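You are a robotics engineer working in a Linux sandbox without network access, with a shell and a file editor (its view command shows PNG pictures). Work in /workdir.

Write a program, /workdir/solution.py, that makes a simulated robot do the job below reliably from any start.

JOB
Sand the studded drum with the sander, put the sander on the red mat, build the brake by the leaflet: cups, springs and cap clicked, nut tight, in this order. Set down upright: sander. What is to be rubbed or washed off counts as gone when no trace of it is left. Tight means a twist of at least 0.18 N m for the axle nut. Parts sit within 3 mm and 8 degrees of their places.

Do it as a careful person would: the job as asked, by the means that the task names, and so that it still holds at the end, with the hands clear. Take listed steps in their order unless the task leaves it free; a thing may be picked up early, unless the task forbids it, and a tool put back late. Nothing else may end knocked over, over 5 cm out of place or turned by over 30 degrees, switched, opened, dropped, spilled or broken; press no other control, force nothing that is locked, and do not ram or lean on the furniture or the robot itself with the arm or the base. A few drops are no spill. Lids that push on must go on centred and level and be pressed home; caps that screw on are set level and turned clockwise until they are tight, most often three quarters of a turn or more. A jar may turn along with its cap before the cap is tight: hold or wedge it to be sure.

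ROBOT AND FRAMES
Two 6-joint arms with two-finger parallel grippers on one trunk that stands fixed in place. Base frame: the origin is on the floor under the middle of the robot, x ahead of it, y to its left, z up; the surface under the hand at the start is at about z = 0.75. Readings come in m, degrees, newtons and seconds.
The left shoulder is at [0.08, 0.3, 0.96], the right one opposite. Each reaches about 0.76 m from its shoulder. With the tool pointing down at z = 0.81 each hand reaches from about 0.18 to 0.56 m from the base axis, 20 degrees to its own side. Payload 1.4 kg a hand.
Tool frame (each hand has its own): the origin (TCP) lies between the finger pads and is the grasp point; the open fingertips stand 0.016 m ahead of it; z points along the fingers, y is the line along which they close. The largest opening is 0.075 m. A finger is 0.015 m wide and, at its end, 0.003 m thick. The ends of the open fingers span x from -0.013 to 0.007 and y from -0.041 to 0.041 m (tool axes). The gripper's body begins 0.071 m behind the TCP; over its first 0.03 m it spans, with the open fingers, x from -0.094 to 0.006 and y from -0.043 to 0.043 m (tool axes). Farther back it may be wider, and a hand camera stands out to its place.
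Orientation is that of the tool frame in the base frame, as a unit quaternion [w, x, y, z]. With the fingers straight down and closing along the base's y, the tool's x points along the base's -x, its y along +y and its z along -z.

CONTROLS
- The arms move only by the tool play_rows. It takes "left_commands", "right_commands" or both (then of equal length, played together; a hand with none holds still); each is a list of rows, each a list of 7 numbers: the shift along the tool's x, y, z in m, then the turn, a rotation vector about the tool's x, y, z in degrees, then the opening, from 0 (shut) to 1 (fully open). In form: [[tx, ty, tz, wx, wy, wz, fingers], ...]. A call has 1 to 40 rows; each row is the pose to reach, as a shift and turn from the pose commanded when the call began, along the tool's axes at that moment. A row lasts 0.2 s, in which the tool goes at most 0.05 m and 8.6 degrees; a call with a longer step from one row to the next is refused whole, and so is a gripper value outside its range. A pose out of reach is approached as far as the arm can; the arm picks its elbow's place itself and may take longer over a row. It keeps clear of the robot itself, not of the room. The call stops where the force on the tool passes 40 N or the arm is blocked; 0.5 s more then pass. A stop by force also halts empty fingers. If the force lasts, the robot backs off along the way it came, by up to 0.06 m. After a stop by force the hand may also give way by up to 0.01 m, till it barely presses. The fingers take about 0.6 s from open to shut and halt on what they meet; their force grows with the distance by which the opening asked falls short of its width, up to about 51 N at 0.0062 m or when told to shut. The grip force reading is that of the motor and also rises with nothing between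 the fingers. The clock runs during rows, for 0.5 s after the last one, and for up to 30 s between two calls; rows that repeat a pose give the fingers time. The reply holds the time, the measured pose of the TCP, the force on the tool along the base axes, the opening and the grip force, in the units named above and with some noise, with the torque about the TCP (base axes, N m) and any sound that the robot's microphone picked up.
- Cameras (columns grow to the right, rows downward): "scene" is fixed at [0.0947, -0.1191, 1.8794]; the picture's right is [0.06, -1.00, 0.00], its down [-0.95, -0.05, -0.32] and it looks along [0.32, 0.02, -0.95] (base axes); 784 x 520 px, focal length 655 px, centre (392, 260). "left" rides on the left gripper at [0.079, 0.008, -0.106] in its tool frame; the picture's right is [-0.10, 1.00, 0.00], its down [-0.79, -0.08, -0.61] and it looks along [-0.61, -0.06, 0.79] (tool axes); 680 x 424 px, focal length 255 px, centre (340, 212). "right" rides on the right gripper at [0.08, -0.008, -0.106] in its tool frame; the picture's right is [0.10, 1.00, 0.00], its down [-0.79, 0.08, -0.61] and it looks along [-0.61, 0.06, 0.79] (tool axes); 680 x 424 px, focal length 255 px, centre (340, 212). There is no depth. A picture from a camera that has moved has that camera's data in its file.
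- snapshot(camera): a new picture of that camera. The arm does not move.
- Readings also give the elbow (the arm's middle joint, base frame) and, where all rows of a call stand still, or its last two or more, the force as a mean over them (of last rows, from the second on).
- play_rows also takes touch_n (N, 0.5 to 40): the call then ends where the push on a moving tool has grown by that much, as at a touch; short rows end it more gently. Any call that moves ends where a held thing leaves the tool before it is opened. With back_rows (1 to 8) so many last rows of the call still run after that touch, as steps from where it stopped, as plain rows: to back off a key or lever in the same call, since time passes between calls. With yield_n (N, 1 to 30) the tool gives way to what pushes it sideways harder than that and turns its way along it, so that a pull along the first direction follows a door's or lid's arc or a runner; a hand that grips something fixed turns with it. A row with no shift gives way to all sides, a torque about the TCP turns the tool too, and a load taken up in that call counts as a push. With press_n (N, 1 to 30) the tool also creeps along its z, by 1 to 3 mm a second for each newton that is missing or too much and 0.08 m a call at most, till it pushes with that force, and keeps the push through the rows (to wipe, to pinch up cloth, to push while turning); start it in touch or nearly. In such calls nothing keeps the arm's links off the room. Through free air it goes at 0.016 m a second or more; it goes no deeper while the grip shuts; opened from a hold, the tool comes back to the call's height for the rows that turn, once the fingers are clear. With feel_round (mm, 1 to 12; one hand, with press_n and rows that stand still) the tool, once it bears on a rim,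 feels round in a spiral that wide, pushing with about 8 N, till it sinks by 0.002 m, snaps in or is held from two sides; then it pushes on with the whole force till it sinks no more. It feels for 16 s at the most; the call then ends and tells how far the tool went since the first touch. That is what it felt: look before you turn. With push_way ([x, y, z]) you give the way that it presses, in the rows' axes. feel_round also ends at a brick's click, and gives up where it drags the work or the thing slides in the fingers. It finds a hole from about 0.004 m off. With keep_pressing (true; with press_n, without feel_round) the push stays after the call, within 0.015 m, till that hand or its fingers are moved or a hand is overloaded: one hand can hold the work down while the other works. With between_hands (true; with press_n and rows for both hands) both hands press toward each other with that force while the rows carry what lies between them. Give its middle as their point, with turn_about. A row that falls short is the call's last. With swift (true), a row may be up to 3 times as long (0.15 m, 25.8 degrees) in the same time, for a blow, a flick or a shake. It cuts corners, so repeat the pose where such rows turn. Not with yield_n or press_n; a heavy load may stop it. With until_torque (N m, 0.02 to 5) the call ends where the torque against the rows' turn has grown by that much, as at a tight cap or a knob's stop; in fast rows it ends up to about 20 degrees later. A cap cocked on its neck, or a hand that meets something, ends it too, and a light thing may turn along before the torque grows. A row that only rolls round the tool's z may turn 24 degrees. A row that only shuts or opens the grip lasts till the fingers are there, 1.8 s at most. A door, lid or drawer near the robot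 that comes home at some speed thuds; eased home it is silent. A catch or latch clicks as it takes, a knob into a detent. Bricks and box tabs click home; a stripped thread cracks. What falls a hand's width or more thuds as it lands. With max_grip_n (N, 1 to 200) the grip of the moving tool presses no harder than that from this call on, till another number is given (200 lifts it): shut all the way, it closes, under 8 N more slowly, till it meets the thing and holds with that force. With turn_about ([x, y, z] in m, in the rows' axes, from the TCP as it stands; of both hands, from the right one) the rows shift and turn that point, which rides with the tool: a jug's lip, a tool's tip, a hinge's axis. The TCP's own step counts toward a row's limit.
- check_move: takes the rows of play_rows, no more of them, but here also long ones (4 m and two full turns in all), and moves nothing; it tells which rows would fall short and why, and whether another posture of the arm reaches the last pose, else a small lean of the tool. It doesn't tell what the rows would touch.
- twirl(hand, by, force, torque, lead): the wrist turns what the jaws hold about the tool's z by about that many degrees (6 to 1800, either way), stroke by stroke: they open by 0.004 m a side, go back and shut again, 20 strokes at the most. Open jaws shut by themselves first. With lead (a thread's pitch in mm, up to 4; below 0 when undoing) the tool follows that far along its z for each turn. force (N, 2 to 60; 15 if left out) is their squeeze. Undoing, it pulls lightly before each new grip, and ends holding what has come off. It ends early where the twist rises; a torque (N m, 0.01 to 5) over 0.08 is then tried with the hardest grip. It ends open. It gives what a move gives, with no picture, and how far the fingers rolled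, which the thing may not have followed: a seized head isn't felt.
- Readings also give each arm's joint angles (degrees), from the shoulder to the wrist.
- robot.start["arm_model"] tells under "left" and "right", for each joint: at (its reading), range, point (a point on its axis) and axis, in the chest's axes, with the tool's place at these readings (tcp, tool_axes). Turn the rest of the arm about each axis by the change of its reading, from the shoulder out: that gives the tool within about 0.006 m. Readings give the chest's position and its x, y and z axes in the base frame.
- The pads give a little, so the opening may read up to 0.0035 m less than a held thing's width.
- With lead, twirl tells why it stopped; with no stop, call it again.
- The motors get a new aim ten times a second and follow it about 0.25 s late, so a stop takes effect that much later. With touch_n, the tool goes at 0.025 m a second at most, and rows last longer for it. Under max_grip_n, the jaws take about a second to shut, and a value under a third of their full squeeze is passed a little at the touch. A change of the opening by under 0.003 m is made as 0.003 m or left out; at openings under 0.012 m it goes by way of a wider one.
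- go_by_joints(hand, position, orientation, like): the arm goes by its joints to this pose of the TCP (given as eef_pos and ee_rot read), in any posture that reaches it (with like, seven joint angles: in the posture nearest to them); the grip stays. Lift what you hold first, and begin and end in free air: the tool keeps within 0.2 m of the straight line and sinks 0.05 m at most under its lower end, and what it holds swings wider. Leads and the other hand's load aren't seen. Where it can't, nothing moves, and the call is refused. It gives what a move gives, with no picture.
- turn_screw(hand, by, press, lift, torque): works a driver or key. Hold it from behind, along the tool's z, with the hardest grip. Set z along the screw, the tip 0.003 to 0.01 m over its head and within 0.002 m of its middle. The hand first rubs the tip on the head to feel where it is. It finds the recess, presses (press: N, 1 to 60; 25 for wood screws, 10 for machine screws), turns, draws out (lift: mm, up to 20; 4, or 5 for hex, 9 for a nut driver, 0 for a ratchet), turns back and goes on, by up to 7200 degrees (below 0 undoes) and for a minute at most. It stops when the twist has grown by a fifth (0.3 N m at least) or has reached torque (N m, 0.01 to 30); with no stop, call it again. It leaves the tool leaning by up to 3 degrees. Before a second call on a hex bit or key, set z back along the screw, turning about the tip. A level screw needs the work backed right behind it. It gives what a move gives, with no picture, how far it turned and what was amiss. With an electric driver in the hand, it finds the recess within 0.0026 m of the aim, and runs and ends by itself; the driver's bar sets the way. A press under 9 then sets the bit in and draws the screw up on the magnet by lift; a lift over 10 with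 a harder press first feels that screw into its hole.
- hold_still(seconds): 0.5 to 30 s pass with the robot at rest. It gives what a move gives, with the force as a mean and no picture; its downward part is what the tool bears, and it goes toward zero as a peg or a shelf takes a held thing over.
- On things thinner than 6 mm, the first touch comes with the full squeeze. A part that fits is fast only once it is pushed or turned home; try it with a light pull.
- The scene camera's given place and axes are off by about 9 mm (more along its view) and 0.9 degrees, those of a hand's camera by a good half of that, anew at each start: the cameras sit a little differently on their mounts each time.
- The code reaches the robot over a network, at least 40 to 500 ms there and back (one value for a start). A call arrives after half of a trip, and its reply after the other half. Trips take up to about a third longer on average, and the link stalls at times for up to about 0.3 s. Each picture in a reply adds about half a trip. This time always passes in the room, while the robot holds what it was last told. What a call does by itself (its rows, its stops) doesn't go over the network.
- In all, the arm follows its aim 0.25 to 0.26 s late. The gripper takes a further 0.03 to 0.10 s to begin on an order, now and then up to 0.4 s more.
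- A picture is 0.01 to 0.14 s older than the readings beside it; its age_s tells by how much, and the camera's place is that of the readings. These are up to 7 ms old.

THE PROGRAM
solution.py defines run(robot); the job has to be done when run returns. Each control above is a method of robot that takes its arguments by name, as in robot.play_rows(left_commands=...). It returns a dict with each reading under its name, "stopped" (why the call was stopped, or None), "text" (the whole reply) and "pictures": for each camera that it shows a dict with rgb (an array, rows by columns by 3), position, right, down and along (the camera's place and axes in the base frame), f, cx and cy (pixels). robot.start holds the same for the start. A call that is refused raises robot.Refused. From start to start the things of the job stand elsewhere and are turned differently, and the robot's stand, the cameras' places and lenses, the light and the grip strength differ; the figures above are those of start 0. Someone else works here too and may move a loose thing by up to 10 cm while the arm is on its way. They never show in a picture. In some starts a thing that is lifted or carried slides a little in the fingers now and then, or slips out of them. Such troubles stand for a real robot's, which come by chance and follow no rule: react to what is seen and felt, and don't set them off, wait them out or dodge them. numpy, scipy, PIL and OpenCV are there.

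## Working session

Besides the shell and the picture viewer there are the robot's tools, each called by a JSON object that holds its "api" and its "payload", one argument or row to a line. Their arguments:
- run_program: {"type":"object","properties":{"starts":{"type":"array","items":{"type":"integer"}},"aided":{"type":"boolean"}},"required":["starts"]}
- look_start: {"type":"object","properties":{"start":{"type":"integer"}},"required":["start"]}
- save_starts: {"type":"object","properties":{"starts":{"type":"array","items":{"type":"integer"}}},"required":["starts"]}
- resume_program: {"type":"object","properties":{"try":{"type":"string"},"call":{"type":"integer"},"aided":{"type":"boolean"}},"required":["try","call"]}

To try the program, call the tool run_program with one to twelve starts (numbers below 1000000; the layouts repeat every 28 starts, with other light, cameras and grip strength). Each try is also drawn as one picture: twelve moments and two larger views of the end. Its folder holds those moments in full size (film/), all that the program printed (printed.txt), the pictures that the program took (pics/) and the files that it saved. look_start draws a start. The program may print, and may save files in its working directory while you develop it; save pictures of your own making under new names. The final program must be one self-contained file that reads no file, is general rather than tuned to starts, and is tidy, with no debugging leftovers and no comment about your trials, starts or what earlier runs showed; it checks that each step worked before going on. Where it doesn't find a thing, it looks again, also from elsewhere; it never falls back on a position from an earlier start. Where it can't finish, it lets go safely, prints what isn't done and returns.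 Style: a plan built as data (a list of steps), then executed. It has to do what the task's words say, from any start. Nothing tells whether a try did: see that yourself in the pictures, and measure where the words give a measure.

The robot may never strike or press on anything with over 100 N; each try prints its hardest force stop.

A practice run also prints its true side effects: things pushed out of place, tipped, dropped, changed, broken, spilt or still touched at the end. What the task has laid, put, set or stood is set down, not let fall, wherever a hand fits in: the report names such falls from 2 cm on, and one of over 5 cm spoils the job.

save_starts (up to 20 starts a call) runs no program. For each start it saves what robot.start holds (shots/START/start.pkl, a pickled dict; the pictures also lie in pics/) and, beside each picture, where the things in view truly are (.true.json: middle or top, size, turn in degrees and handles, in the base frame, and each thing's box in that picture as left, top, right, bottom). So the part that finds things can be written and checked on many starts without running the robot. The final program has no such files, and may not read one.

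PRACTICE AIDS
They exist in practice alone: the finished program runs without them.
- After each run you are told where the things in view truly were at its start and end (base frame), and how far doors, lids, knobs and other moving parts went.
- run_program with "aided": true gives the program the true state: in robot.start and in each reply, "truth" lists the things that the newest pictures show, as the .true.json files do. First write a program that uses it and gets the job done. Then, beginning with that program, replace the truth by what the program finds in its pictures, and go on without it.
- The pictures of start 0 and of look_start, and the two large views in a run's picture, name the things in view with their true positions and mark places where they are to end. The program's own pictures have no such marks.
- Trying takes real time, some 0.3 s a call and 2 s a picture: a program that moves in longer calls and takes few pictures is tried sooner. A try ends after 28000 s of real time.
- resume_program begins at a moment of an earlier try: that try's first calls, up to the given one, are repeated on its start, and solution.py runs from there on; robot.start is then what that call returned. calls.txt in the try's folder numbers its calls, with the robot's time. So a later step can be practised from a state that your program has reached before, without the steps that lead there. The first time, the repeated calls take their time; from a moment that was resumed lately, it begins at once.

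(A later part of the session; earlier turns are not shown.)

```bash
cd /workdir; cat src/i_kinds.py src/j_cell.py src/k_route.py
```

```text
# ---------------------------------------------------------------------------------------------
# Kinds of things, and the ways to take hold of them.
# ---------------------------------------------------------------------------------------------


@dataclass(eq=False)
class Grasp:
    pose: np.ndarray    # of the tool, in the thing's frame
    width: float
    cost: float = 0.0
    last: float = 0.0   # the further cost of fitting the thing with this grasp
    above: float = 0.0  # how far above its seat the thing has to be let go


@functools.cache
def pinch(floor, pitch, depth=11.0):
    """The tool at a pitch, gripping the z axis `depth` ahead of the TCP, with the fingertips down to floor."""
    pose = ry(180 - pitch) @ shift(z=-depth)
    return shift(z=floor - apply(pose, FINGER_CORNERS)[:, 2].min()) @ pose


def touch(height, pitch, opening=0.0):
    """The tool at a pitch, with the lower edge of its fingertips at a height on the z axis."""
    return Grasp(shift(z=height) @ ry(180 - pitch) @ shift(*-TIP_EDGE), opening, (pitch / 30) ** 2)


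TIP_EDGE = np.array([4.6, 0.0, 16.7])
PITCHES = (0, 10, 20, 28, 35, 42, 48, 54, 61, 66)
ALL_PITCHES = (-42, -30, -15, *PITCHES)   # what lies close to the robot is taken with the fingers pointing back


def upright_grasps(width, floor, depth=11.0, cost=0.0, **costs):
    return [Grasp(pinch(floor, pitch, depth), width, cost + (pitch < 0), **costs) for pitch in ALL_PITCHES]


def spins(count):
    return rz(np.arange(count) * 360 / count)


# Paints: the mix of the logarithms of red, green and blue that is about 1 higher on a thing than on the bench.
PAINTS = {"olive": (-10.8, 24.7, -14.8), "white": (0.5, 0.6, 0.9), "grey": (-3.0, 0, 3.0), "shiny": (-0.9, 0.5, 1.9), "black": (-1.7, -0.3, 1.1),
          "dark": (-0.9, -0.4, 0.1), "red": (1.9, -3.8, 1.9), "yellow": (-2.2, 4.4, -2.2), "brass": (-5.5, 11, -5.5),
          "tan": (2.5, 1.5, 0), "rust": (3.0, 0, -2.0)}


@dataclass(eq=False)
class Kind:
    name: str
    shape: Shape
    paint: str
    turns: np.ndarray   # under which it looks the same
    grasps: list = ()
    spare: float = 12.0  # how much wider than itself the jaws come down on it
    weight: float = 0.0
    touches: list = ()   # of the fingertips, to press it home
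    tugs: list = ()      # pinches that are good only to draw it along
    lies: list = (np.eye(4),)   # the poses in which it rests

    def points(self):
        size = np.ptp(self.shape.faces)
        return cloud(self.shape.faces, 1.6 if size < 150 else 2.2 if size < 300 else 8)

    def middle(self):
        return (self.points.min(0) + self.points.max(0)) / 2


def shoe_grasps(face):
    """Across the rim and lining; face: -1 for the shoe that lies turned over."""
    return [Grasp(rz(face * angle) @ shift(y=-69.8 * face) @ rz(way) @ pinch(3.6, pitch), 6.0, abs(angle) / 80 + (pitch < 0))
            for angle in (-26, -13, 13, 26) for way in (0, 180) for pitch in ALL_PITCHES[:-2]]


def spring_grasps():
    """The coil has six flats; a grip on two of them cannot roll."""
    rolls = {30: 0.0, 90: 0.0, 50: 1.0, 72: 1.0, 108: 1.0, 15: 1.5, 0: 1.5}
    return [Grasp(shift(x) @ rx(roll) @ pinch(floor, pitch, 13), 9.6, abs(x) / 60 + (3 + floor) / 3 + rolls[abs(roll)],
                  0.0 if abs(roll) == 30 else np.inf)
            for roll in {sign * roll for roll in rolls for sign in (1, -1)}
            for x, floor in ((0, -3), (0, -1.5), (-12, -3), (-12, -1.5), (-20, -3), (-20, -1.5), (-25, -3), (0, 0))
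            for pitch in PITCHES[1:-2]]


SPRING_TUGS = [Grasp(shift(x) @ rx(roll) @ rz(skew) @ pinch(-4, pitch, 14), width + abs(skew) * slope, abs(skew) / 60 + abs(x) / 30)
               for x, width, slope in ((0, 22, 0.5), (-14, 22, 0.5), (-32, 20, 0.3), (-39, 20, 0.15))
               for roll in (72, -72) for skew in range(-70, 71, 10) for pitch in (20, 35, 42, 46, 50)]
CYLINDER_TUGS = [Grasp(shift(-15, 0, 16) @ rx(tilt) @ rz(skew) @ ry(180 - pitch) @ shift(z=-13), 16 + abs(skew) / 4,
                       abs(tilt) / 60 + abs(skew) / 30)
                 for tilt in range(-60, 61, 10) for skew in (0, -10, 10, -20, 20) for pitch in range(6, 87, 8)]


PLATE = Kind("plate", PLATE_SHAPE, "olive", spins(1))
LEAFLET = Kind("leaflet", LEAFLET_SHAPE, "white", spins(1))
RACK = Kind("rack", RACK_SHAPE, "tan", spins(2))
STAND = Kind("stand", STAND_SHAPE, "tan", spins(2))
MAT = Kind("red mat", MAT_SHAPE, "red", spins(2))
SANDER = Kind("sander", SANDER_SHAPE, "yellow", spins(2),
              [Grasp(rz(90) @ pinch(18, pitch, 6), 57.0, last=abs(pitch - 30) / 15) for pitch in PITCHES]
              + upright_grasps(28, 18, 6, last=2.5))
CYLINDER = Kind("wheel cylinder", CYLINDER_SHAPE, "grey dark", spins(2),
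                [Grasp(shift(x, 0, 16) @ rx(tilt) @ pinch(-4 if tilt else -7, pitch, 9), 21.7,
                       abs(tilt) / 60 + abs(x) / 6 + (pitch < 0), 0.0 if abs(tilt) < 30 and not x else np.inf)
                 for x in (0, -12) for tilt in (0, -12, 12, -22, 22, -35, 35) for pitch in ALL_PITCHES], tugs=CYLINDER_TUGS)
RIGHT_SHOE = Kind("right shoe", SHOE_SHAPE, "black", spins(1), shoe_grasps(1), lies=[shift(z=14)])
LEFT_SHOE = Kind("left shoe", SHOE_SHAPE.placed(rx(180)), "black", spins(1), shoe_grasps(-1), lies=[shift(z=14)])
CUP = Kind("cup", CUP_SHAPE, "brass", spins(24),
           [grasp for floor in (2.5, 5) for grasp in upright_grasps(17, floor, cost=floor / 10)]
           + upright_grasps(17, 8, 13, cost=1.0, last=2.0, above=5.5),
           touches=[touch(12, pitch) for pitch in PITCHES[1:]])
SPRING = Kind("spring", SPRING_SHAPE, "red", spins(2), spring_grasps(), 7.0, lies=[shift(z=5.2) @ rx(72), shift(z=16.2)], tugs=SPRING_TUGS,
              touches=[replace(straddle, pose=rx(roll) @ rz(skew) @ straddle.pose, cost=straddle.cost + abs(skew) / 30 + abs(roll) / 15)
                       for skew in (0, -15, 15, -30, 30) for roll in (0, -8, 8) for pitch in PITCHES[1:]
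                       for straddle in [touch(3.5, pitch, 6.0 / np.cos(np.radians(skew)))]])
BEARING = Kind("bearing", BEARING_SHAPE, "grey", spins(24), upright_grasps(42, 2.5) + upright_grasps(42, 7, 13, cost=0.5, above=7.0),
               touches=[touch(12, pitch, 29) for pitch in PITCHES])
SPACER = Kind("spacer", SPACER_SHAPE, "dark", spins(24), upright_grasps(26.7, 20, 6))
DRUM = Kind("drum", DRUM_SHAPE, "grey rust", spins(4), 
            [Grasp(rz(skew) @ grasp.pose, grasp.width, abs(skew) / 30) for skew in (0, -12, 12) for grasp in upright_grasps(55.6, 73, 5)])
WASHER = Kind("washer", WASHER_SHAPE, "grey shiny", spins(24), 
              upright_grasps(32, -1.5, 13, above=4.0) + upright_grasps(32, 0, 13, cost=0.5, above=2.5), 8.0,
              lies=[np.eye(4), shift(z=12)])
NUT = Kind("nut", NUT_SHAPE, "brass", spins(6), upright_grasps(21.8, 2.5))
CAP = Kind("cap", CAP_SHAPE, "grey shiny", spins(24), upright_grasps(49.7, 10, 8), touches=[touch(30, pitch) for pitch in PITCHES[1:]],
           tugs=[Grasp(shift(x) @ pinch(floor, pitch, 14), 50, abs(x) / 8) for x in (0, -4, -8) for floor in (12, 16, 19) for pitch in range(50, 61, 2)])


# ---------------------------------------------------------------------------------------------
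# The cell: both hands and all known things; looking and travelling.
# ---------------------------------------------------------------------------------------------

# What belongs to the work station, in the plate's frame: two fixtures, and the neighbouring job with its leaflet.
FIXTURES = {RACK: shift(70, 200), STAND: shift(-180, -35)}
KEEP_OUT = np.concatenate([cloud(prism(box(*plan), 0, height, GREY).faces, 8) for plan, height in
                          (((-150, 40, -900, -540), 145), ((80, 260, -1000, -725), 280))])
LOOSE_IN_HAND = np.array([0.5, 0.1, 0.5, 1.0, 2.5, 0.7])
SLID_IN_HAND = np.array([3.0, 0.3, 3.0, 2.0, 8.0, 2.0])
NUDGED = np.array([6.0, 6.0, 0.0, 0.0, 0.0, 6.0])


class Watcher:
    """The fixed camera over the bench."""

    side, held, sights = "scene", None, []

    def __init__(self, robot, belief):
        self.robot, self.belief, self.told = robot, belief, Picture(robot.start["pictures"]["scene"]).told
        belief.reset("scene", [6.0, 6.0, 10.0, 0.7, 0.7, 0.7])

    def camera(self, x):
        return self.belief.stepped(x, "scene", self.told, self.told)

    @property
    def eye(self):
        return self.camera(self.belief.mean)[0]

    def snapshot(self):
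        return Picture(self.robot.snapshot(camera="scene")["pictures"]["scene"])


class Cell:
    def __init__(self, robot):
        self.robot, self.belief = robot, Belief()
        self.watcher = Watcher(robot, self.belief)
        self.hands = [Hand(robot, self.belief, side) for side in SIDES]
        self.things, self.plate = [], None
        self.fitted, self.clicked = {}, set()   # the thing in each seat; the things that have clicked home

    def add(self, kind, pose, sigma):
        self.things.append(Thing(self.belief, kind, pose, sigma))
        return self.things[-1]

    def the(self, kind):
        return next(thing for thing in self.things if thing.kind is kind)

    @property
    def marks(self):
        """What shows where the brake is."""
        return [thing for thing in self.things if thing.kind is DRUM and thing.holder is self.plate] or [self.plate]

    def other(self, hand):
        return self.hands[1 - self.hands.index(hand)]

    def room(self, hand, without=()):
        points = [apply(thing.pose, thing.kind.points) for thing in self.things
                  if thing not in without and not isinstance(thing.holder, Hand)]
        if self.other(hand).stays:
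            points.append(self.other(hand).points)
        points.append(apply(self.plate.pose, KEEP_OUT) if self.plate else np.zeros((1, 3)))
        held = hand.held
        load = apply(inv(hand.pose) @ held.pose, held.kind.points[::len(held.kind.points) // 250 + 1]) if held else np.zeros((0, 3))
        return Room(hand, np.concatenate(points), load)

    def travel(self, hand, goal, jaws=None):
        """Goes to a pose by a free way."""
        if not self.other(hand).parked and not self.other(hand).stays:
            self.park(self.other(hand))
        self.move(hand, goal, jaws)

    def move(self, hand, goal, jaws=None):
        opening = hand.opening if jaws is None else max(jaws, hand.opening)
        way = self.room(hand).way(hand.pose, goal, opening)
        if way is None:
            raise NoWay(f"no free way for the {hand.side} hand")
        joints = [hand.joints_for(pose) for pose in way]
        hand.parked = False
        trouble = hand.follow(joints + joints[-1:], jaws)
        if trouble:
            raise Failed(f"the {hand.side} hand was stopped: {trouble}")

    def back_off(self, hand, distance):
        hand.go(self.room(hand).clear_of(hand.pose, distance), 12)
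        hand.sync()

    def park(self, hand):
        s = SIDES[hand.side]
        self.move(hand, tool_pose([260, s * 580, 220], s * 55, 28))
        hand.parked = True

    def park_all(self):
        for hand in self.hands:
            if not hand.parked:
                self.park(hand)

    def hiders(self, camera):
        """What of the robot may hide things from a camera."""
        return np.concatenate([hand.body if hand is camera else hand.solid for hand in self.hands])

    def look(self, hand, things, reach=0, picture=None, least=0.42, spreads=SPREADS):
        """Takes a picture and sharpens the belief by it; tells whether the things were where they are thought to be."""
        picture = picture or hand.snapshot()
        if hand.held in things:
            hand.held.loosen(LOOSE_IN_HAND)
        eye = inv(hand.eye)
        near = [thing for thing in self.things if thing not in things
                and picture.shows(apply(eye @ thing.pose, thing.kind.points[::40])).any()]
        hiders = np.concatenate([self.hiders(hand)] + [apply(thing.pose, thing.kind.shape.faces) for thing in near])

        def fitted(things, reach):
            fit = self.belief.fit(picture, hand.camera, [thing.sight for thing in things] + hand.sights, hiders, reach, spreads)
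            good = fit.surprise < 8 and all(score > least or count < 15 for score, count in zip(fit.scores, fit.counts))
            DEBUG(self, hand, picture, things, fit, good)
            return fit, good

        fit, good = fitted(things, reach)
        for loose in things:
            if not good and loose is not self.plate and loose.holder in (None, hand):
                loose.loosen(SLID_IN_HAND if loose.holder else NUDGED)
                fit, good = fitted(sorted(things, key=lambda thing: thing is not loose), max(reach, 16))
        if good:
            self.belief.accept(fit)
        return good


# ---------------------------------------------------------------------------------------------
# Routes: which hand takes a thing by which grasp, and where it is set down for a new grasp.
# ---------------------------------------------------------------------------------------------

REGRASP_COST = 1.5
FREE_BENCH = box(-215, 100, -420, 340)   # in the plate's frame
BEARING_TOP, COIL_FLAT = 12.0, 4.8
ACROSS_BEARING = ((0, 6.5), (0, -6.5), (8, 0), (-8, 0))


@dataclass
class Leg:
    """One carry: the thing counts as lying at `source` for the grasp, and is put at `target`."""
    hand: Hand
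    grasp: Grasp
    source: np.ndarray
    target: np.ndarray
    final: bool


class Holds:
    """The cost of holding a thing at each of some places by each hand and grasp; rough until it is checked."""

    def __init__(self, rooms, pairs, places, spare, costs=0.0, rise=0.0):
        self.rooms, self.pairs, self.places = rooms, pairs, places
        self.openings = np.minimum([grasp.width + spare for _, grasp in pairs], FULL_OPENING)
        self.grasps = np.array([grasp.pose for _, grasp in pairs])
        self.lifts = np.array([shift(z=grasp.above * bool(rise)) for _, grasp in pairs])
        self.costs = np.zeros((*places.shape[:2], len(pairs))) + costs
        for (hand, room), place in itertools.product(rooms.items(), range(len(places))):
            own = np.array([pair[0] is hand for pair in pairs])
            self.costs[place][:, own] += room.bounds(self.tools(places[place, :, None], own), self.openings[own], rise)
        self.checked = self.costs == np.inf
        self.best = self.costs.min(1)

    def tools(self, poses, pairs):
        return self.lifts[pairs] @ poses @ self.grasps[pairs]

    def turn(self, place, pair):
        return self.costs[place, :, pair].argmin()

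    def pose(self, place, pair):
        return self.places[place, self.turn(place, pair)]

    def check(self, place, pair):
        """Makes a cost exact; tells whether it was so already."""
        key = place, self.turn(place, pair), pair
        if self.checked[key]:
            return True
        self.costs[key] += self.rooms[self.pairs[pair][0]].crowding(self.tools(self.places[key[:2]], pair), self.openings[pair]) - 0.15
        self.checked[key], self.best[place, pair] = True, self.costs[place, :, pair].min()
        return False

    def choose(self):
        """The best hand, grasp and pose of the thing for the first place, or None."""
        while not self.check(0, self.best[0].argmin()):
            pass
        pair = self.best[0].argmin()
        LOG("choose", self.best[0, pair], self.pairs[pair][0].side, lean(self.pairs[pair][1].pose))
        return (*self.pairs[pair], self.pose(0, pair)) if self.best[0, pair] < np.inf else None


def best_hold(cell, thing, grasps, spare):
    rooms = {hand: cell.room(hand, [thing]) for hand in cell.hands}
    pairs = [(hand, grasp) for hand in cell.hands for grasp in grasps]
    costs = [grasp.cost + hand.parked / 2 for hand, grasp in pairs]
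    hold = pairs and Holds(rooms, pairs, (thing.pose @ thing.kind.turns)[None], spare, costs).choose()
    if not hold:
        raise Failed(f"no hand can get at the {thing.kind.name}")
    return hold


def bench_spots(cell, thing, allowed=lambda spot: True):
    """Poses in which a thing can lie on an open part of the bench, each with its cost."""
    others = np.concatenate([apply(other.pose, other.kind.points[::4])[:, :2] for other in cell.things if other is not thing])
    size = np.linalg.norm(thing.kind.points - thing.kind.middle, axis=1).max()
    low, high = FREE_BENCH[0] + size / 3, FREE_BENCH[2] - size / 3
    grid = apply(cell.plate.pose, np.mgrid[low[0]:high[0]:15, low[1]:high[1]:15, 0:1].reshape(3, -1).T)[:, :2]
    space = cKDTree(others).query(grid)[0] - size
    reach = np.min([np.abs(np.linalg.norm(grid - shoulder(side)[:2], axis=1) - 380) for side in SIDES], 0)
    costs = np.clip(1 - space / 45, 0, None)
    spots, taken = [], []
    for k in np.argsort(costs + reach / 400):
        if space[k] > 8 and len(taken) < 10 and all(np.linalg.norm(grid[k] - place) > 70 for place in taken) and allowed(grid[k]):
            taken.append(grid[k])
            yaws = np.arange(0, 360 / (2 if thing.kind in (CYLINDER, SANDER) else 1), 30) if len(thing.kind.turns) < 4 else [0]
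            spots += [(shift(*grid[k]) @ rz(yaw) @ lying(thing.kind, 0), costs[k]) for yaw in yaws]
    return spots


def spots_for(cell, thing):
    """Where a thing can be set down for a new grasp."""
    kind = thing.kind
    spots = bench_spots(cell, thing)
    if kind is CYLINDER:
        spots += [(cell.plate.pose @ shift(x, y, DECK) @ rz(yaw), 0.5)
                  for x in (-30, 30) for y in (-42, 42) for yaw in range(0, 180, 15)]
    if kind is SPRING:
        spots += [(shift(*apply(other.pose, [0, 0, BEARING_TOP + COIL_FLAT])) @ rz(yaw) @ shift(*aside) @ rx(roll), 0.3)
                  for other in cell.things if other.kind is BEARING and not other.holder
                  for roll, end in ((0, 180), (60, 360)) for yaw in range(0, end, 30) for aside in ACROSS_BEARING]
    return spots


def route(cell, thing, goals, rise):
    """The first leg of the best way to bring a thing to one of some poses, or None; seats are entered from a rise."""
    kind, holder = thing.kind, thing.holder
    rooms = {hand: cell.room(hand, [thing]) for hand in cell.hands}
    pairs = [(hand, grasp) for hand in cell.hands for grasp in kind.grasps]
    if holder in cell.hands:
        pairs += [(holder, holder.grasp), (holder, replace(holder.grasp, pose=inv(thing.pose) @ holder.pose))]
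    own_costs = np.array([grasp.cost for _, grasp in pairs])
    last_costs = np.array([grasp.last for _, grasp in pairs])
    ends = Holds(rooms, pairs, np.array([goals]), *((3, last_costs, rise) if rise else (kind.spare,)))
    first = Holds(rooms, pairs, (thing.pose @ kind.turns)[None], kind.spare, own_costs)
    if holder in cell.hands:
        first.costs[:], first.checked[:] = np.inf, True
        first.costs[0, 0, -2:] = 4, 0   # the grasp as it was meant to be is only a last resort
        first.best = first.costs.min(1)
    spots, spot_costs = zip(*spots_for(cell, thing))
    stops = Holds(rooms, pairs, np.array(spots)[:, None] @ kind.turns, kind.spare)
    retake = np.where(np.arange(len(pairs)) < 2 * len(kind.grasps), own_costs, np.inf)
    for count in itertools.count():
        to_go, tables = ends.best[0], []
        for _ in range(3):
            takes = stops.best + (retake + to_go)
            puts = stops.best + (takes.min(1) + spot_costs + REGRASP_COST)[:, None]
            tables.append((to_go, takes, puts))
            to_go = np.minimum(to_go, puts.min(0))
        pair = (first.best[0] + to_go).argmin()
        total = first.best[0, pair] + to_go[pair]
        if total == np.inf:
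            return None
        steps = [(first, 0, pair)]
        for direct, takes, puts in tables[::-1]:
            if puts[:, pair].min() < direct[pair]:
                spot = puts[:, pair].argmin()
                steps += [(stops, spot, pair), (stops, spot, takes[spot].argmin())]
                pair = steps[-1][2]
        steps.append((ends, 0, pair))
        if all([holds.check(place, pair) for holds, place, pair in steps]):
            holds, place, pair = steps[1]
            LOG("route", kind.name, total, count, *[f"{pairs[p][0].side[0]}{p % len(kind.grasps)}@{h.pose(s, p)[:3, 3].round().astype(int)}:{h.best[s, p]:.1f}" for h, s, p in steps])
            return Leg(*pairs[pair], first.pose(0, pair), holds.pose(place, pair), holds is ends)
```

```bash
cd /workdir; cat src/l_moves.py src/m_sand.py
```

```text
# ---------------------------------------------------------------------------------------------
# Taking, setting down, fitting and pressing.
# ---------------------------------------------------------------------------------------------

GRIP_POINT = np.array([0.0, 0.0, 11.0])
RESTING = np.array([2.0, 2.0, 0.3, 0.1, 0.1, 3.0])


def close_on(cell, thing, hand, grasp, source):
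    """Brings the jaws round a thing, which counts as lying at a pose, and shuts them; gives how far off they are."""
    thing.base = thing.base @ inv(thing.pose) @ source
    jaws = min(grasp.width + thing.kind.spare, FULL_OPENING)

    def at(back):
        return backed(thing.pose @ grasp.pose, back)

    cell.travel(hand, cell.room(hand).clear_of(at(0), 50), min(jaws + 20, FULL_OPENING))
    if not cell.look(hand, [thing], 24):
        raise Lost(thing)
    hand.go(at(24), 12, jaws)
    if not cell.look(hand, [thing], 8):
        raise Lost(thing)
    hand.settle(at(22), GRIP_POINT, (2.0, 4), 3)
    hand.go(at(0), 6)
    hand.settle(at(0), GRIP_POINT, (1.8, 1.2))
    if finger_height(at(0), jaws) < 2:
        hand.bears, hand.push = GRIP_POINT, -3 * UP
        hand.follow([hand.joints_for(shift(z=-2) @ at(0))] * 2)
    hand.play([hand.aim], 0)
    hand.push = np.zeros(3)
    LOG("took", thing.kind.name, hand.side, "off", pose_step(inv(hand.pose) @ at(0)), "opening", hand.opening, hand.force)
    return pose_step(inv(hand.pose) @ at(0))


def grip(cell, thing, leg):
    hand, grasp = leg.hand, leg.grasp
    off = close_on(cell, thing, hand, grasp, leg.source)
    if not -5 < hand.opening - grasp.width < 3:
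        hand.play([hand.aim], grasp.width + thing.kind.spare)
        raise Lost(thing)
    hand.held, hand.grasp = thing, grasp
    pivot = shift(*GRIP_POINT) @ ry(angle_of(*(way_back(hand.pose) @ hand.pose[:3, :3])[[2, 0]]))
    thing.put(step_pose(off * [1, 0, 1, 0, 1, 0]) @ inv(grasp.pose), [1.5, 0.6, 1.5, 3.0, 3.0, 1.5], hand, pivot)


def tug(cell, thing):
    """Pinches what the fingertips can reach of a far thing, and draws it nearer along the bench."""
    hand, grasp, source = best_hold(cell, thing, thing.kind.tugs, thing.kind.spare)
    close_on(cell, thing, hand, grasp, source)
    room, points = cell.room(hand, [thing]), np.r_[apply(thing.pose, thing.kind.points[::10]), apply(hand.pose, finger_points(30))]
    inward = heading(shoulder(hand.side) - thing.pose[:3, 3])
    ways = [(rz(inward + aside) @ shift(length))[:3, 3] for aside in (0, -20, 20, -40, 40) for length in (55, 40, 25)]
    way = max(ways, key=lambda way: 5 * room.gap(points + np.linspace(way / 3, way, 4)[:, None], far=12).min()
              + (way @ rz(inward)[:3, 0]) - 100 * np.isnan(room.joints(shift(*way) @ hand.pose)).any())
    LOG("tug", way)
    hand.go(shift(*way) @ hand.pose, 6)
    let_go(hand, thing.kind.spare + 10)
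    thing.put(shift(*way) @ thing.pose, RESTING)
    raise Lost(thing, "was out of reach and has been drawn nearer")


def take(cell, thing, leg):
    hand = leg.hand
    grip(cell, thing, leg)
    hand.weight, hand.bears = thing.kind.weight, apply(thing.base, thing.kind.middle)
    hand.go(cell.room(hand).raised(hand.pose, hand.pose[2, 3] + 35), 12)
    cell.look(hand, [thing])


def let_go(hand, spare):
    hand.weight, hand.held = 0.0, None
    hand.relax()
    hand.play([hand.aim], hand.opening + spare)


def tool_for(hand, pose):
    """The pose of the tool at which what it holds is at a pose."""
    return pose @ inv(hand.held.pose) @ hand.pose


def set_down(cell, hand, pose):
    thing = hand.held
    cell.travel(hand, tool_for(hand, shift(z=25) @ pose))
    cell.look(hand, [thing])
    hand.go(tool_for(hand, shift(z=5) @ pose), 8)
    hand.settle(tool_for(hand, shift(z=4) @ pose), GRIP_POINT, (2, 2), 3)
    hand.push = -1.5 * UP
    hand.go(tool_for(hand, shift(z=-1) @ pose), 3)
    miss = (thing.pose - pose)[:3, 3]
    LOG("down", miss, hand.force)
    let_go(hand, thing.kind.spare)
    thing.put(shift(*miss[:2]) @ pose, RESTING)
    cell.back_off(hand, 35)
    if not cell.look(hand, [thing], 16):
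        raise Lost(thing)


def fetch(cell, thing, goals, rise=0.0):
    """Takes a thing so that it can be brought to one of some poses; gives that last leg."""
    for _ in range(10):
        leg = route(cell, thing, goals, rise)
        if not leg and thing.holder:
            break
        elif not leg:
            tug(cell, thing)
        elif leg.hand.held is not thing:
            take(cell, thing, leg)
        elif leg.final:
            return leg
        else:
            set_down(cell, leg.hand, leg.target)
    raise Failed(f"no good hold on the {thing.kind.name}")


def put_aside(cell, thing, allowed=lambda spot: True):
    """Sets a thing down on an open part of the bench."""
    spots = [spot for spot, _ in bench_spots(cell, thing, allowed)]
    if not spots:
        raise Failed(f"there is no room for the {thing.kind.name}")
    leg = fetch(cell, thing, (np.array(spots)[:, None] @ thing.kind.turns[::len(thing.kind.turns) // 12 + 1]).reshape(-1, 4, 4))
    set_down(cell, leg.hand, leg.target)


@dataclass(eq=False)
class Seat:
    """Where a part belongs, in the plate's frame."""
    kind: Kind
    poses: np.ndarray
    entry: float          # how far above that it meets its mate
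    clear: float = 20.0   # from how much higher it has to come straight down
    point: tuple = (0, 0, 0)   # the point of it that is steered
    slack: float = 2.3    # how far above it may stop
    forces: tuple = ()    # with which it is pressed home
    clicks: bool = False
    spare: float = 5.0    # how far the jaws open to let it go


class Insertion:
    """Lowers a held thing to a depth above a pose on the plate."""

    def __init__(self, cell, thing, seat, goal, depth=0.0):
        self.cell, self.thing, self.hand, self.seat, self.goal, self.depth = cell, thing, thing.holder, seat, goal, depth
        self.point = apply(goal, seat.point)

    def at(self, height, aside=(0, 0), tilt=(0, 0)):
        moved = shift(*self.point + [*aside, height]) @ turn([*tilt, 0]) @ shift(*-self.point)
        return tool_for(self.hand, self.cell.plate.pose @ moved @ self.goal)

    @property
    def off(self):
        return apply(inv(self.cell.plate.pose) @ self.thing.pose, self.seat.point) - self.point

    @property
    def down(self):
        return self.off[2] < self.depth + self.seat.slack

    def look(self):
        self.cell.look(self.hand, [*self.cell.marks, self.thing])

    def hover(self, height, aside, tolerance, tries):
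        point = apply(inv(self.hand.pose) @ self.thing.pose, self.seat.point)
        self.hand.settle(self.at(height, aside), point, tolerance, tries)

    def sink(self, aside, force=3.0, step=8.0):
        """Goes down by a short stretch; a hard push is let up again at once. Tells how far it got."""
        hand, before, aims = self.hand, self.off[2], []
        hand.bears = apply(inv(hand.pose) @ self.thing.pose, self.thing.kind.middle)
        strengths = (force, force, force, 3, 3) if force > 3 else (3,) * 4 if hand.push.any() else (0, 0, 1.5, 3, 3)
        for share, strength in zip((0.4, 0.75, 1, 1, 1), strengths):
            hand.push = -strength * UP
            aims += hand.lead([hand.joints_for(self.at(max(before - share * step, self.depth - 2), aside))])
        trouble = hand.play(aims, swift=force > 3)
        LOG("sink", np.array(aside), force, self.off, pose_step(inv(self.cell.plate.pose) @ self.thing.pose @ inv(self.goal))[3:], hand.force, TT(self.thing), (trouble or "")[:40])
        return before - self.off[2]

    def approach(self):
        """Comes over the entry; gives the doubt that is left about its place, which is widest along the line of sight."""
        height = self.seat.entry + self.seat.clear
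        self.cell.travel(self.hand, self.at(height))
        self.look()
        self.hover(height, (0, 0), (2, 4), 2)
        sight = unit((inv(self.cell.plate.pose) @ self.hand.eye)[:2, 3] - self.point[:2])
        return np.array([sight / 2.0, [sight[1] / 1.1, -sight[0] / 1.1]])

    def rise(self, height, aside):
        self.hand.push = np.zeros(3)
        self.hand.go(self.at(height, aside), 8)

    def enter(self):
        """Taps about the entry, at the likeliest places first, till the thing goes in."""
        entry, asides = self.seat.entry, np.mgrid[-6:6.1:0.5, -6:6.1:0.5].reshape(2, -1).T
        chances = np.exp(-0.5 * np.square(asides @ self.approach().T).sum(1))
        for attempt in range(24):
            aside = asides[chances.argmax()]
            self.rise(entry + 5, aside)
            if attempt % 4 == 0:
                self.look()
            self.hover(entry + 3.5, aside, (0.8, 2.5), 4)
            while self.sink(aside) > 2 and not self.down and self.off[2] > entry - 4:
                pass
            if self.down or self.off[2] < entry - 4:
                return
            chances *= 1 - 0.7 * np.exp(-np.square(asides - self.off[:2]).sum(1) / 1.2)
        raise Failed(f"the {self.thing.kind.name} does not go in")

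    def slide(self):
        """Follows the mate down, pushing as hard as the fit asks."""
        force, moved_at = 3.0, 3.0
        while force < 36:
            gain = self.sink(self.off[:2] * 0.6, force, 12.0)
            if gain > 1.5:
                moved_at = force
            if gain < 5:
                if self.off[2] < self.depth + 7 and gain <= 1.5 and force > moved_at:
                    self.look()
                    if self.down:
                        return
                force += 3
        raise Failed(f"the {self.thing.kind.name} is stuck")

    def run(self):
        try:
            self.enter()
            if not self.down:
                self.slide()
        except (Lost, NoWay):
            raise
        except Failed:
            self.withdraw()
            raise

    def withdraw(self):
        self.rise(self.seat.entry + self.seat.clear, self.off[:2])


def stiff_way(side, joints, point, most=10.0):
    """The way to push down on a point: leaning towards the line from the wrist, which would give way otherwise."""
    line = point - link_poses(side, joints)[3][:3, 3]
    slant = np.radians(min(angle_of(-line[2], np.hypot(*line[:2])), most))
    return unit(line * [1, 1, 0]) * np.sin(slant) - UP * np.cos(slant)


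def bear_down(hand, forces):
    """Pushes down and lets up again, ever harder, till something clicks."""
    start, clicks = hand.pose, hand.clicks
    way = stiff_way(hand.side, hand.joints, apply(forward(hand.side, hand.joints), hand.bears))
    for force in forces:
        sunk = min(apply(hand.pose, hand.bears)[2] - apply(start, hand.bears)[2], 0)
        joints, aims = hand.joints_for(shift(z=sunk) @ start), []
        for strength in (6, 6, force, force, force, force, 3):
            hand.push = strength * way
            aims += hand.lead([joints])
        trouble = hand.play(aims, swift=True)
        LOG("bear", force, (trouble or "")[:60], hand.force, apply(hand.pose, hand.bears) - apply(start, hand.bears))
        if hand.clicks > clicks or trouble:
            break
    hand.relax()


def press(cell, thing, forces):
    """Presses a thing home with the fingertips of a hand, and gives that hand."""
    hand, touch, source = best_hold(cell, thing, thing.kind.touches, 0)
    turned = inv(thing.pose) @ source

    def at(height):
        return shift(z=height) @ thing.pose @ turned @ touch.pose

    cell.travel(hand, at(20), touch.width)
    cell.look(hand, [*cell.marks, thing])
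    hand.go(at(5), 8)
    cell.look(hand, [*cell.marks, thing])
    hand.settle(at(4), TIP_EDGE, (0.9, 2))
    hand.bears, hand.push = TIP_EDGE, -2.5 * UP
    hand.follow([hand.joints_for(at(height)) for height in (2, 0, -1, -1)])
    LOG("on", apply(inv(thing.pose) @ hand.pose, TIP_EDGE))
    bear_down(hand, forces)
    cell.back_off(hand, 35)
    return hand


# ---------------------------------------------------------------------------------------------
# Sanding: the drum's cone is rubbed eighth by eighth, with the pad as flat as the arm allows.
# ---------------------------------------------------------------------------------------------

CONE_MIDDLE = np.insert(CONE.mean(0), 1, 0)
CONE_DOWN = unit(np.insert(CONE[0] - CONE[1], 1, 0))
CONE_NORMAL = np.cross(CONE_DOWN, [0, 1, 0])
EIGHTHS = 22.5 + 45 * np.arange(8)
PAD = np.c_[box(-30, 30, -16, 16), np.zeros(4)]
RUB_FORCE, RUB_DRAG, STROKES = 7.0, 0.25, 18
RUBBED = np.array([1.5, 1.5, 0, 0, 0, 1.5])   # how far the drum may shift under a rub
RUSTY = 0.27


def rubbing(drum, attitudes, angle, lift=0.0):
    """Poses of the sander, in some attitudes, whose pad touches the middle of the cone at an angle."""
    place = drum.pose @ rz(angle)
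    normal, corners = place[:3, :3] @ CONE_NORMAL, apply(attitudes, PAD)
    heights = corners @ normal
    heights -= heights.min(-1, keepdims=True)
    weights = np.exp(-heights / 2)
    weights /= weights.sum(-1, keepdims=True)
    contact = (weights[..., None] * (corners - heights[..., None] * normal)).sum(-2)
    poses = attitudes.copy()
    poses[..., :3, 3] = apply(place, CONE_MIDDLE) + lift * normal - contact
    return poses


def rubbing_attitude(cell, hand, drum, angle, tried):
    """The attitude of the held sander, unlike some that were tried, in which its pad lies flattest on the cone at an angle."""
    room, grasp = cell.room(hand), inv(hand.held.pose) @ hand.pose
    pitch, swing, roll = np.mgrid[0:66:6, -40:41:10, -90:91:15].reshape(3, -1)
    attitudes = rz(heading(drum.pose[:3, 3] - shoulder(hand.side))) @ ry(180 - pitch) @ rx(swing) @ rz(roll) @ inv(grasp)
    attitudes[:, :3, 3] = 0
    tools = np.stack([rubbing(drum, attitudes, angle + aside, lift) @ grasp for aside, lift in ((-16, 7), (16, 7), (0, 25))], 1)
    slants = np.degrees(np.arccos(attitudes[:, :3, 2] @ (drum.pose @ rz(angle))[:3, :3] @ CONE_NORMAL))
    costs = strain(room.joints(tools)).max(1) + slants / 25
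    for attitude in tried:
        costs += 2 * np.exp(-np.square(attitudes - attitude).sum((1, 2)) / 0.5)
    for k in np.argsort(costs)[:400]:
        if costs[k] < np.inf and room.free(tools[k], hand.opening).min() > 2.5:
            LOG("rub", angle, slants[k], pitch[k], swing[k], roll[k])
            return attitudes[k]
    raise Failed("a part of the drum is out of the sander's reach")


def rub(cell, hand, drum, angle, tried):
    sander, attitude = hand.held, rubbing_attitude(cell, hand, drum, angle, tried)
    tried.append(attitude)

    def at(aside, lift=0.0):
        return tool_for(hand, rubbing(drum, attitude, angle + aside, lift))

    cell.travel(hand, at(0, 25))
    if not cell.look(hand, [drum, sander], 12):
        cell.travel(hand, next_view(outlooks(cell, hand, apply(drum.pose, DRUM.middle))))
        if not cell.look(hand, [drum], 24):
            raise Lost(drum)
        cell.travel(hand, at(0, 25))
    place, aims = (drum.pose @ rz(angle))[:3, :3], hand.lead(hand.line(at(0, 2), 8))
    hand.bears = apply(inv(hand.pose) @ sander.pose, [0, 0, 0])
    for stroke, aside in itertools.product(range(STROKES), (-5, 4, 13, 14)):
        way = (-1) ** stroke
        hand.push = RUB_FORCE * place @ (np.array([0, way * RUB_DRAG, 0]) - CONE_NORMAL)
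        aims += hand.lead([hand.joints_for(at(way * aside))])
    hand.push = np.zeros(3)
    trouble = hand.play(aims + hand.lead([hand.joints_for(at(0, lift)) for lift in (0, 10, 25)]))
    LOG("rubbed", trouble, TT(drum))
    drum.loosen(RUBBED)
    hand.sync()


def rusty_ones(cell, hand, drum, angles):
    """Those of some eighths of the cone that are more orange than the drum's bare top."""
    slant = CONE_MIDDLE + np.outer([-7, -3, 1, 5], CONE_DOWN)
    patches = apply(rz(np.add.outer(angles, np.linspace(-15, 15, 9))), slant).reshape(len(angles), -1, 3)
    normals, tints = apply(rz(angles), [CONE_NORMAL]), np.ma.masked_all((len(angles), 1))
    views = [outlooks(cell, hand, apply(drum.pose, patch.mean(0)), drum.pose[:3, :3] @ unit(normal[0] + UP))
             for patch, normal in zip(patches, normals)]
    for _ in range(12):
        outward = apply(drum.pose, patches[:, 0]) @ unit(drum.pose[:3, 3] - shoulder(hand.side))
        cell.travel(hand, next_view(views[np.lexsort([-outward, tints.count(1)])[0]]))
        picture = hand.snapshot()
        if not cell.look(hand, [drum], 20, picture):
            raise Lost(drum)
        eye = inv(hand.eye)
        faces = np.concatenate([hand.body, *(apply(sight.frame(cell.belief.mean)[0], sight.shape.faces)
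                                             for sight in [*hand.sights, hand.held.sight, drum.sight])])

        def orange(points):
            seen = apply(eye @ drum.pose, points.reshape(-1, 3))
            red, _, blue = picture.sample(picture.project(seen)[None])[0].T
            shown = picture.shows(seen) & ~hidden(seen, apply(eye, faces), 4)
            return np.ma.array(np.log((red + 5) / (blue + 5)), mask=~shown).reshape(points.shape[:-1])

        tint = orange(patches) - np.ma.median(orange(np.c_[ring(41, 40), np.full(40, 66)]))
        tint[(unit(inv(eye @ drum.pose)[:3, 3] - patches) * normals).sum(-1) < 0.25] = np.ma.masked
        tints = np.ma.hstack([tints, tint])
        LOG("tint", (np.ma.median(tint, 1) * 100).filled(-99).astype(int).tolist(), tint.count(1).tolist())
        if tints.count(1).min() >= 24:
            return angles[np.ma.median(tints, 1) > RUSTY]
    raise Failed("a part of the drum cannot be seen")
```

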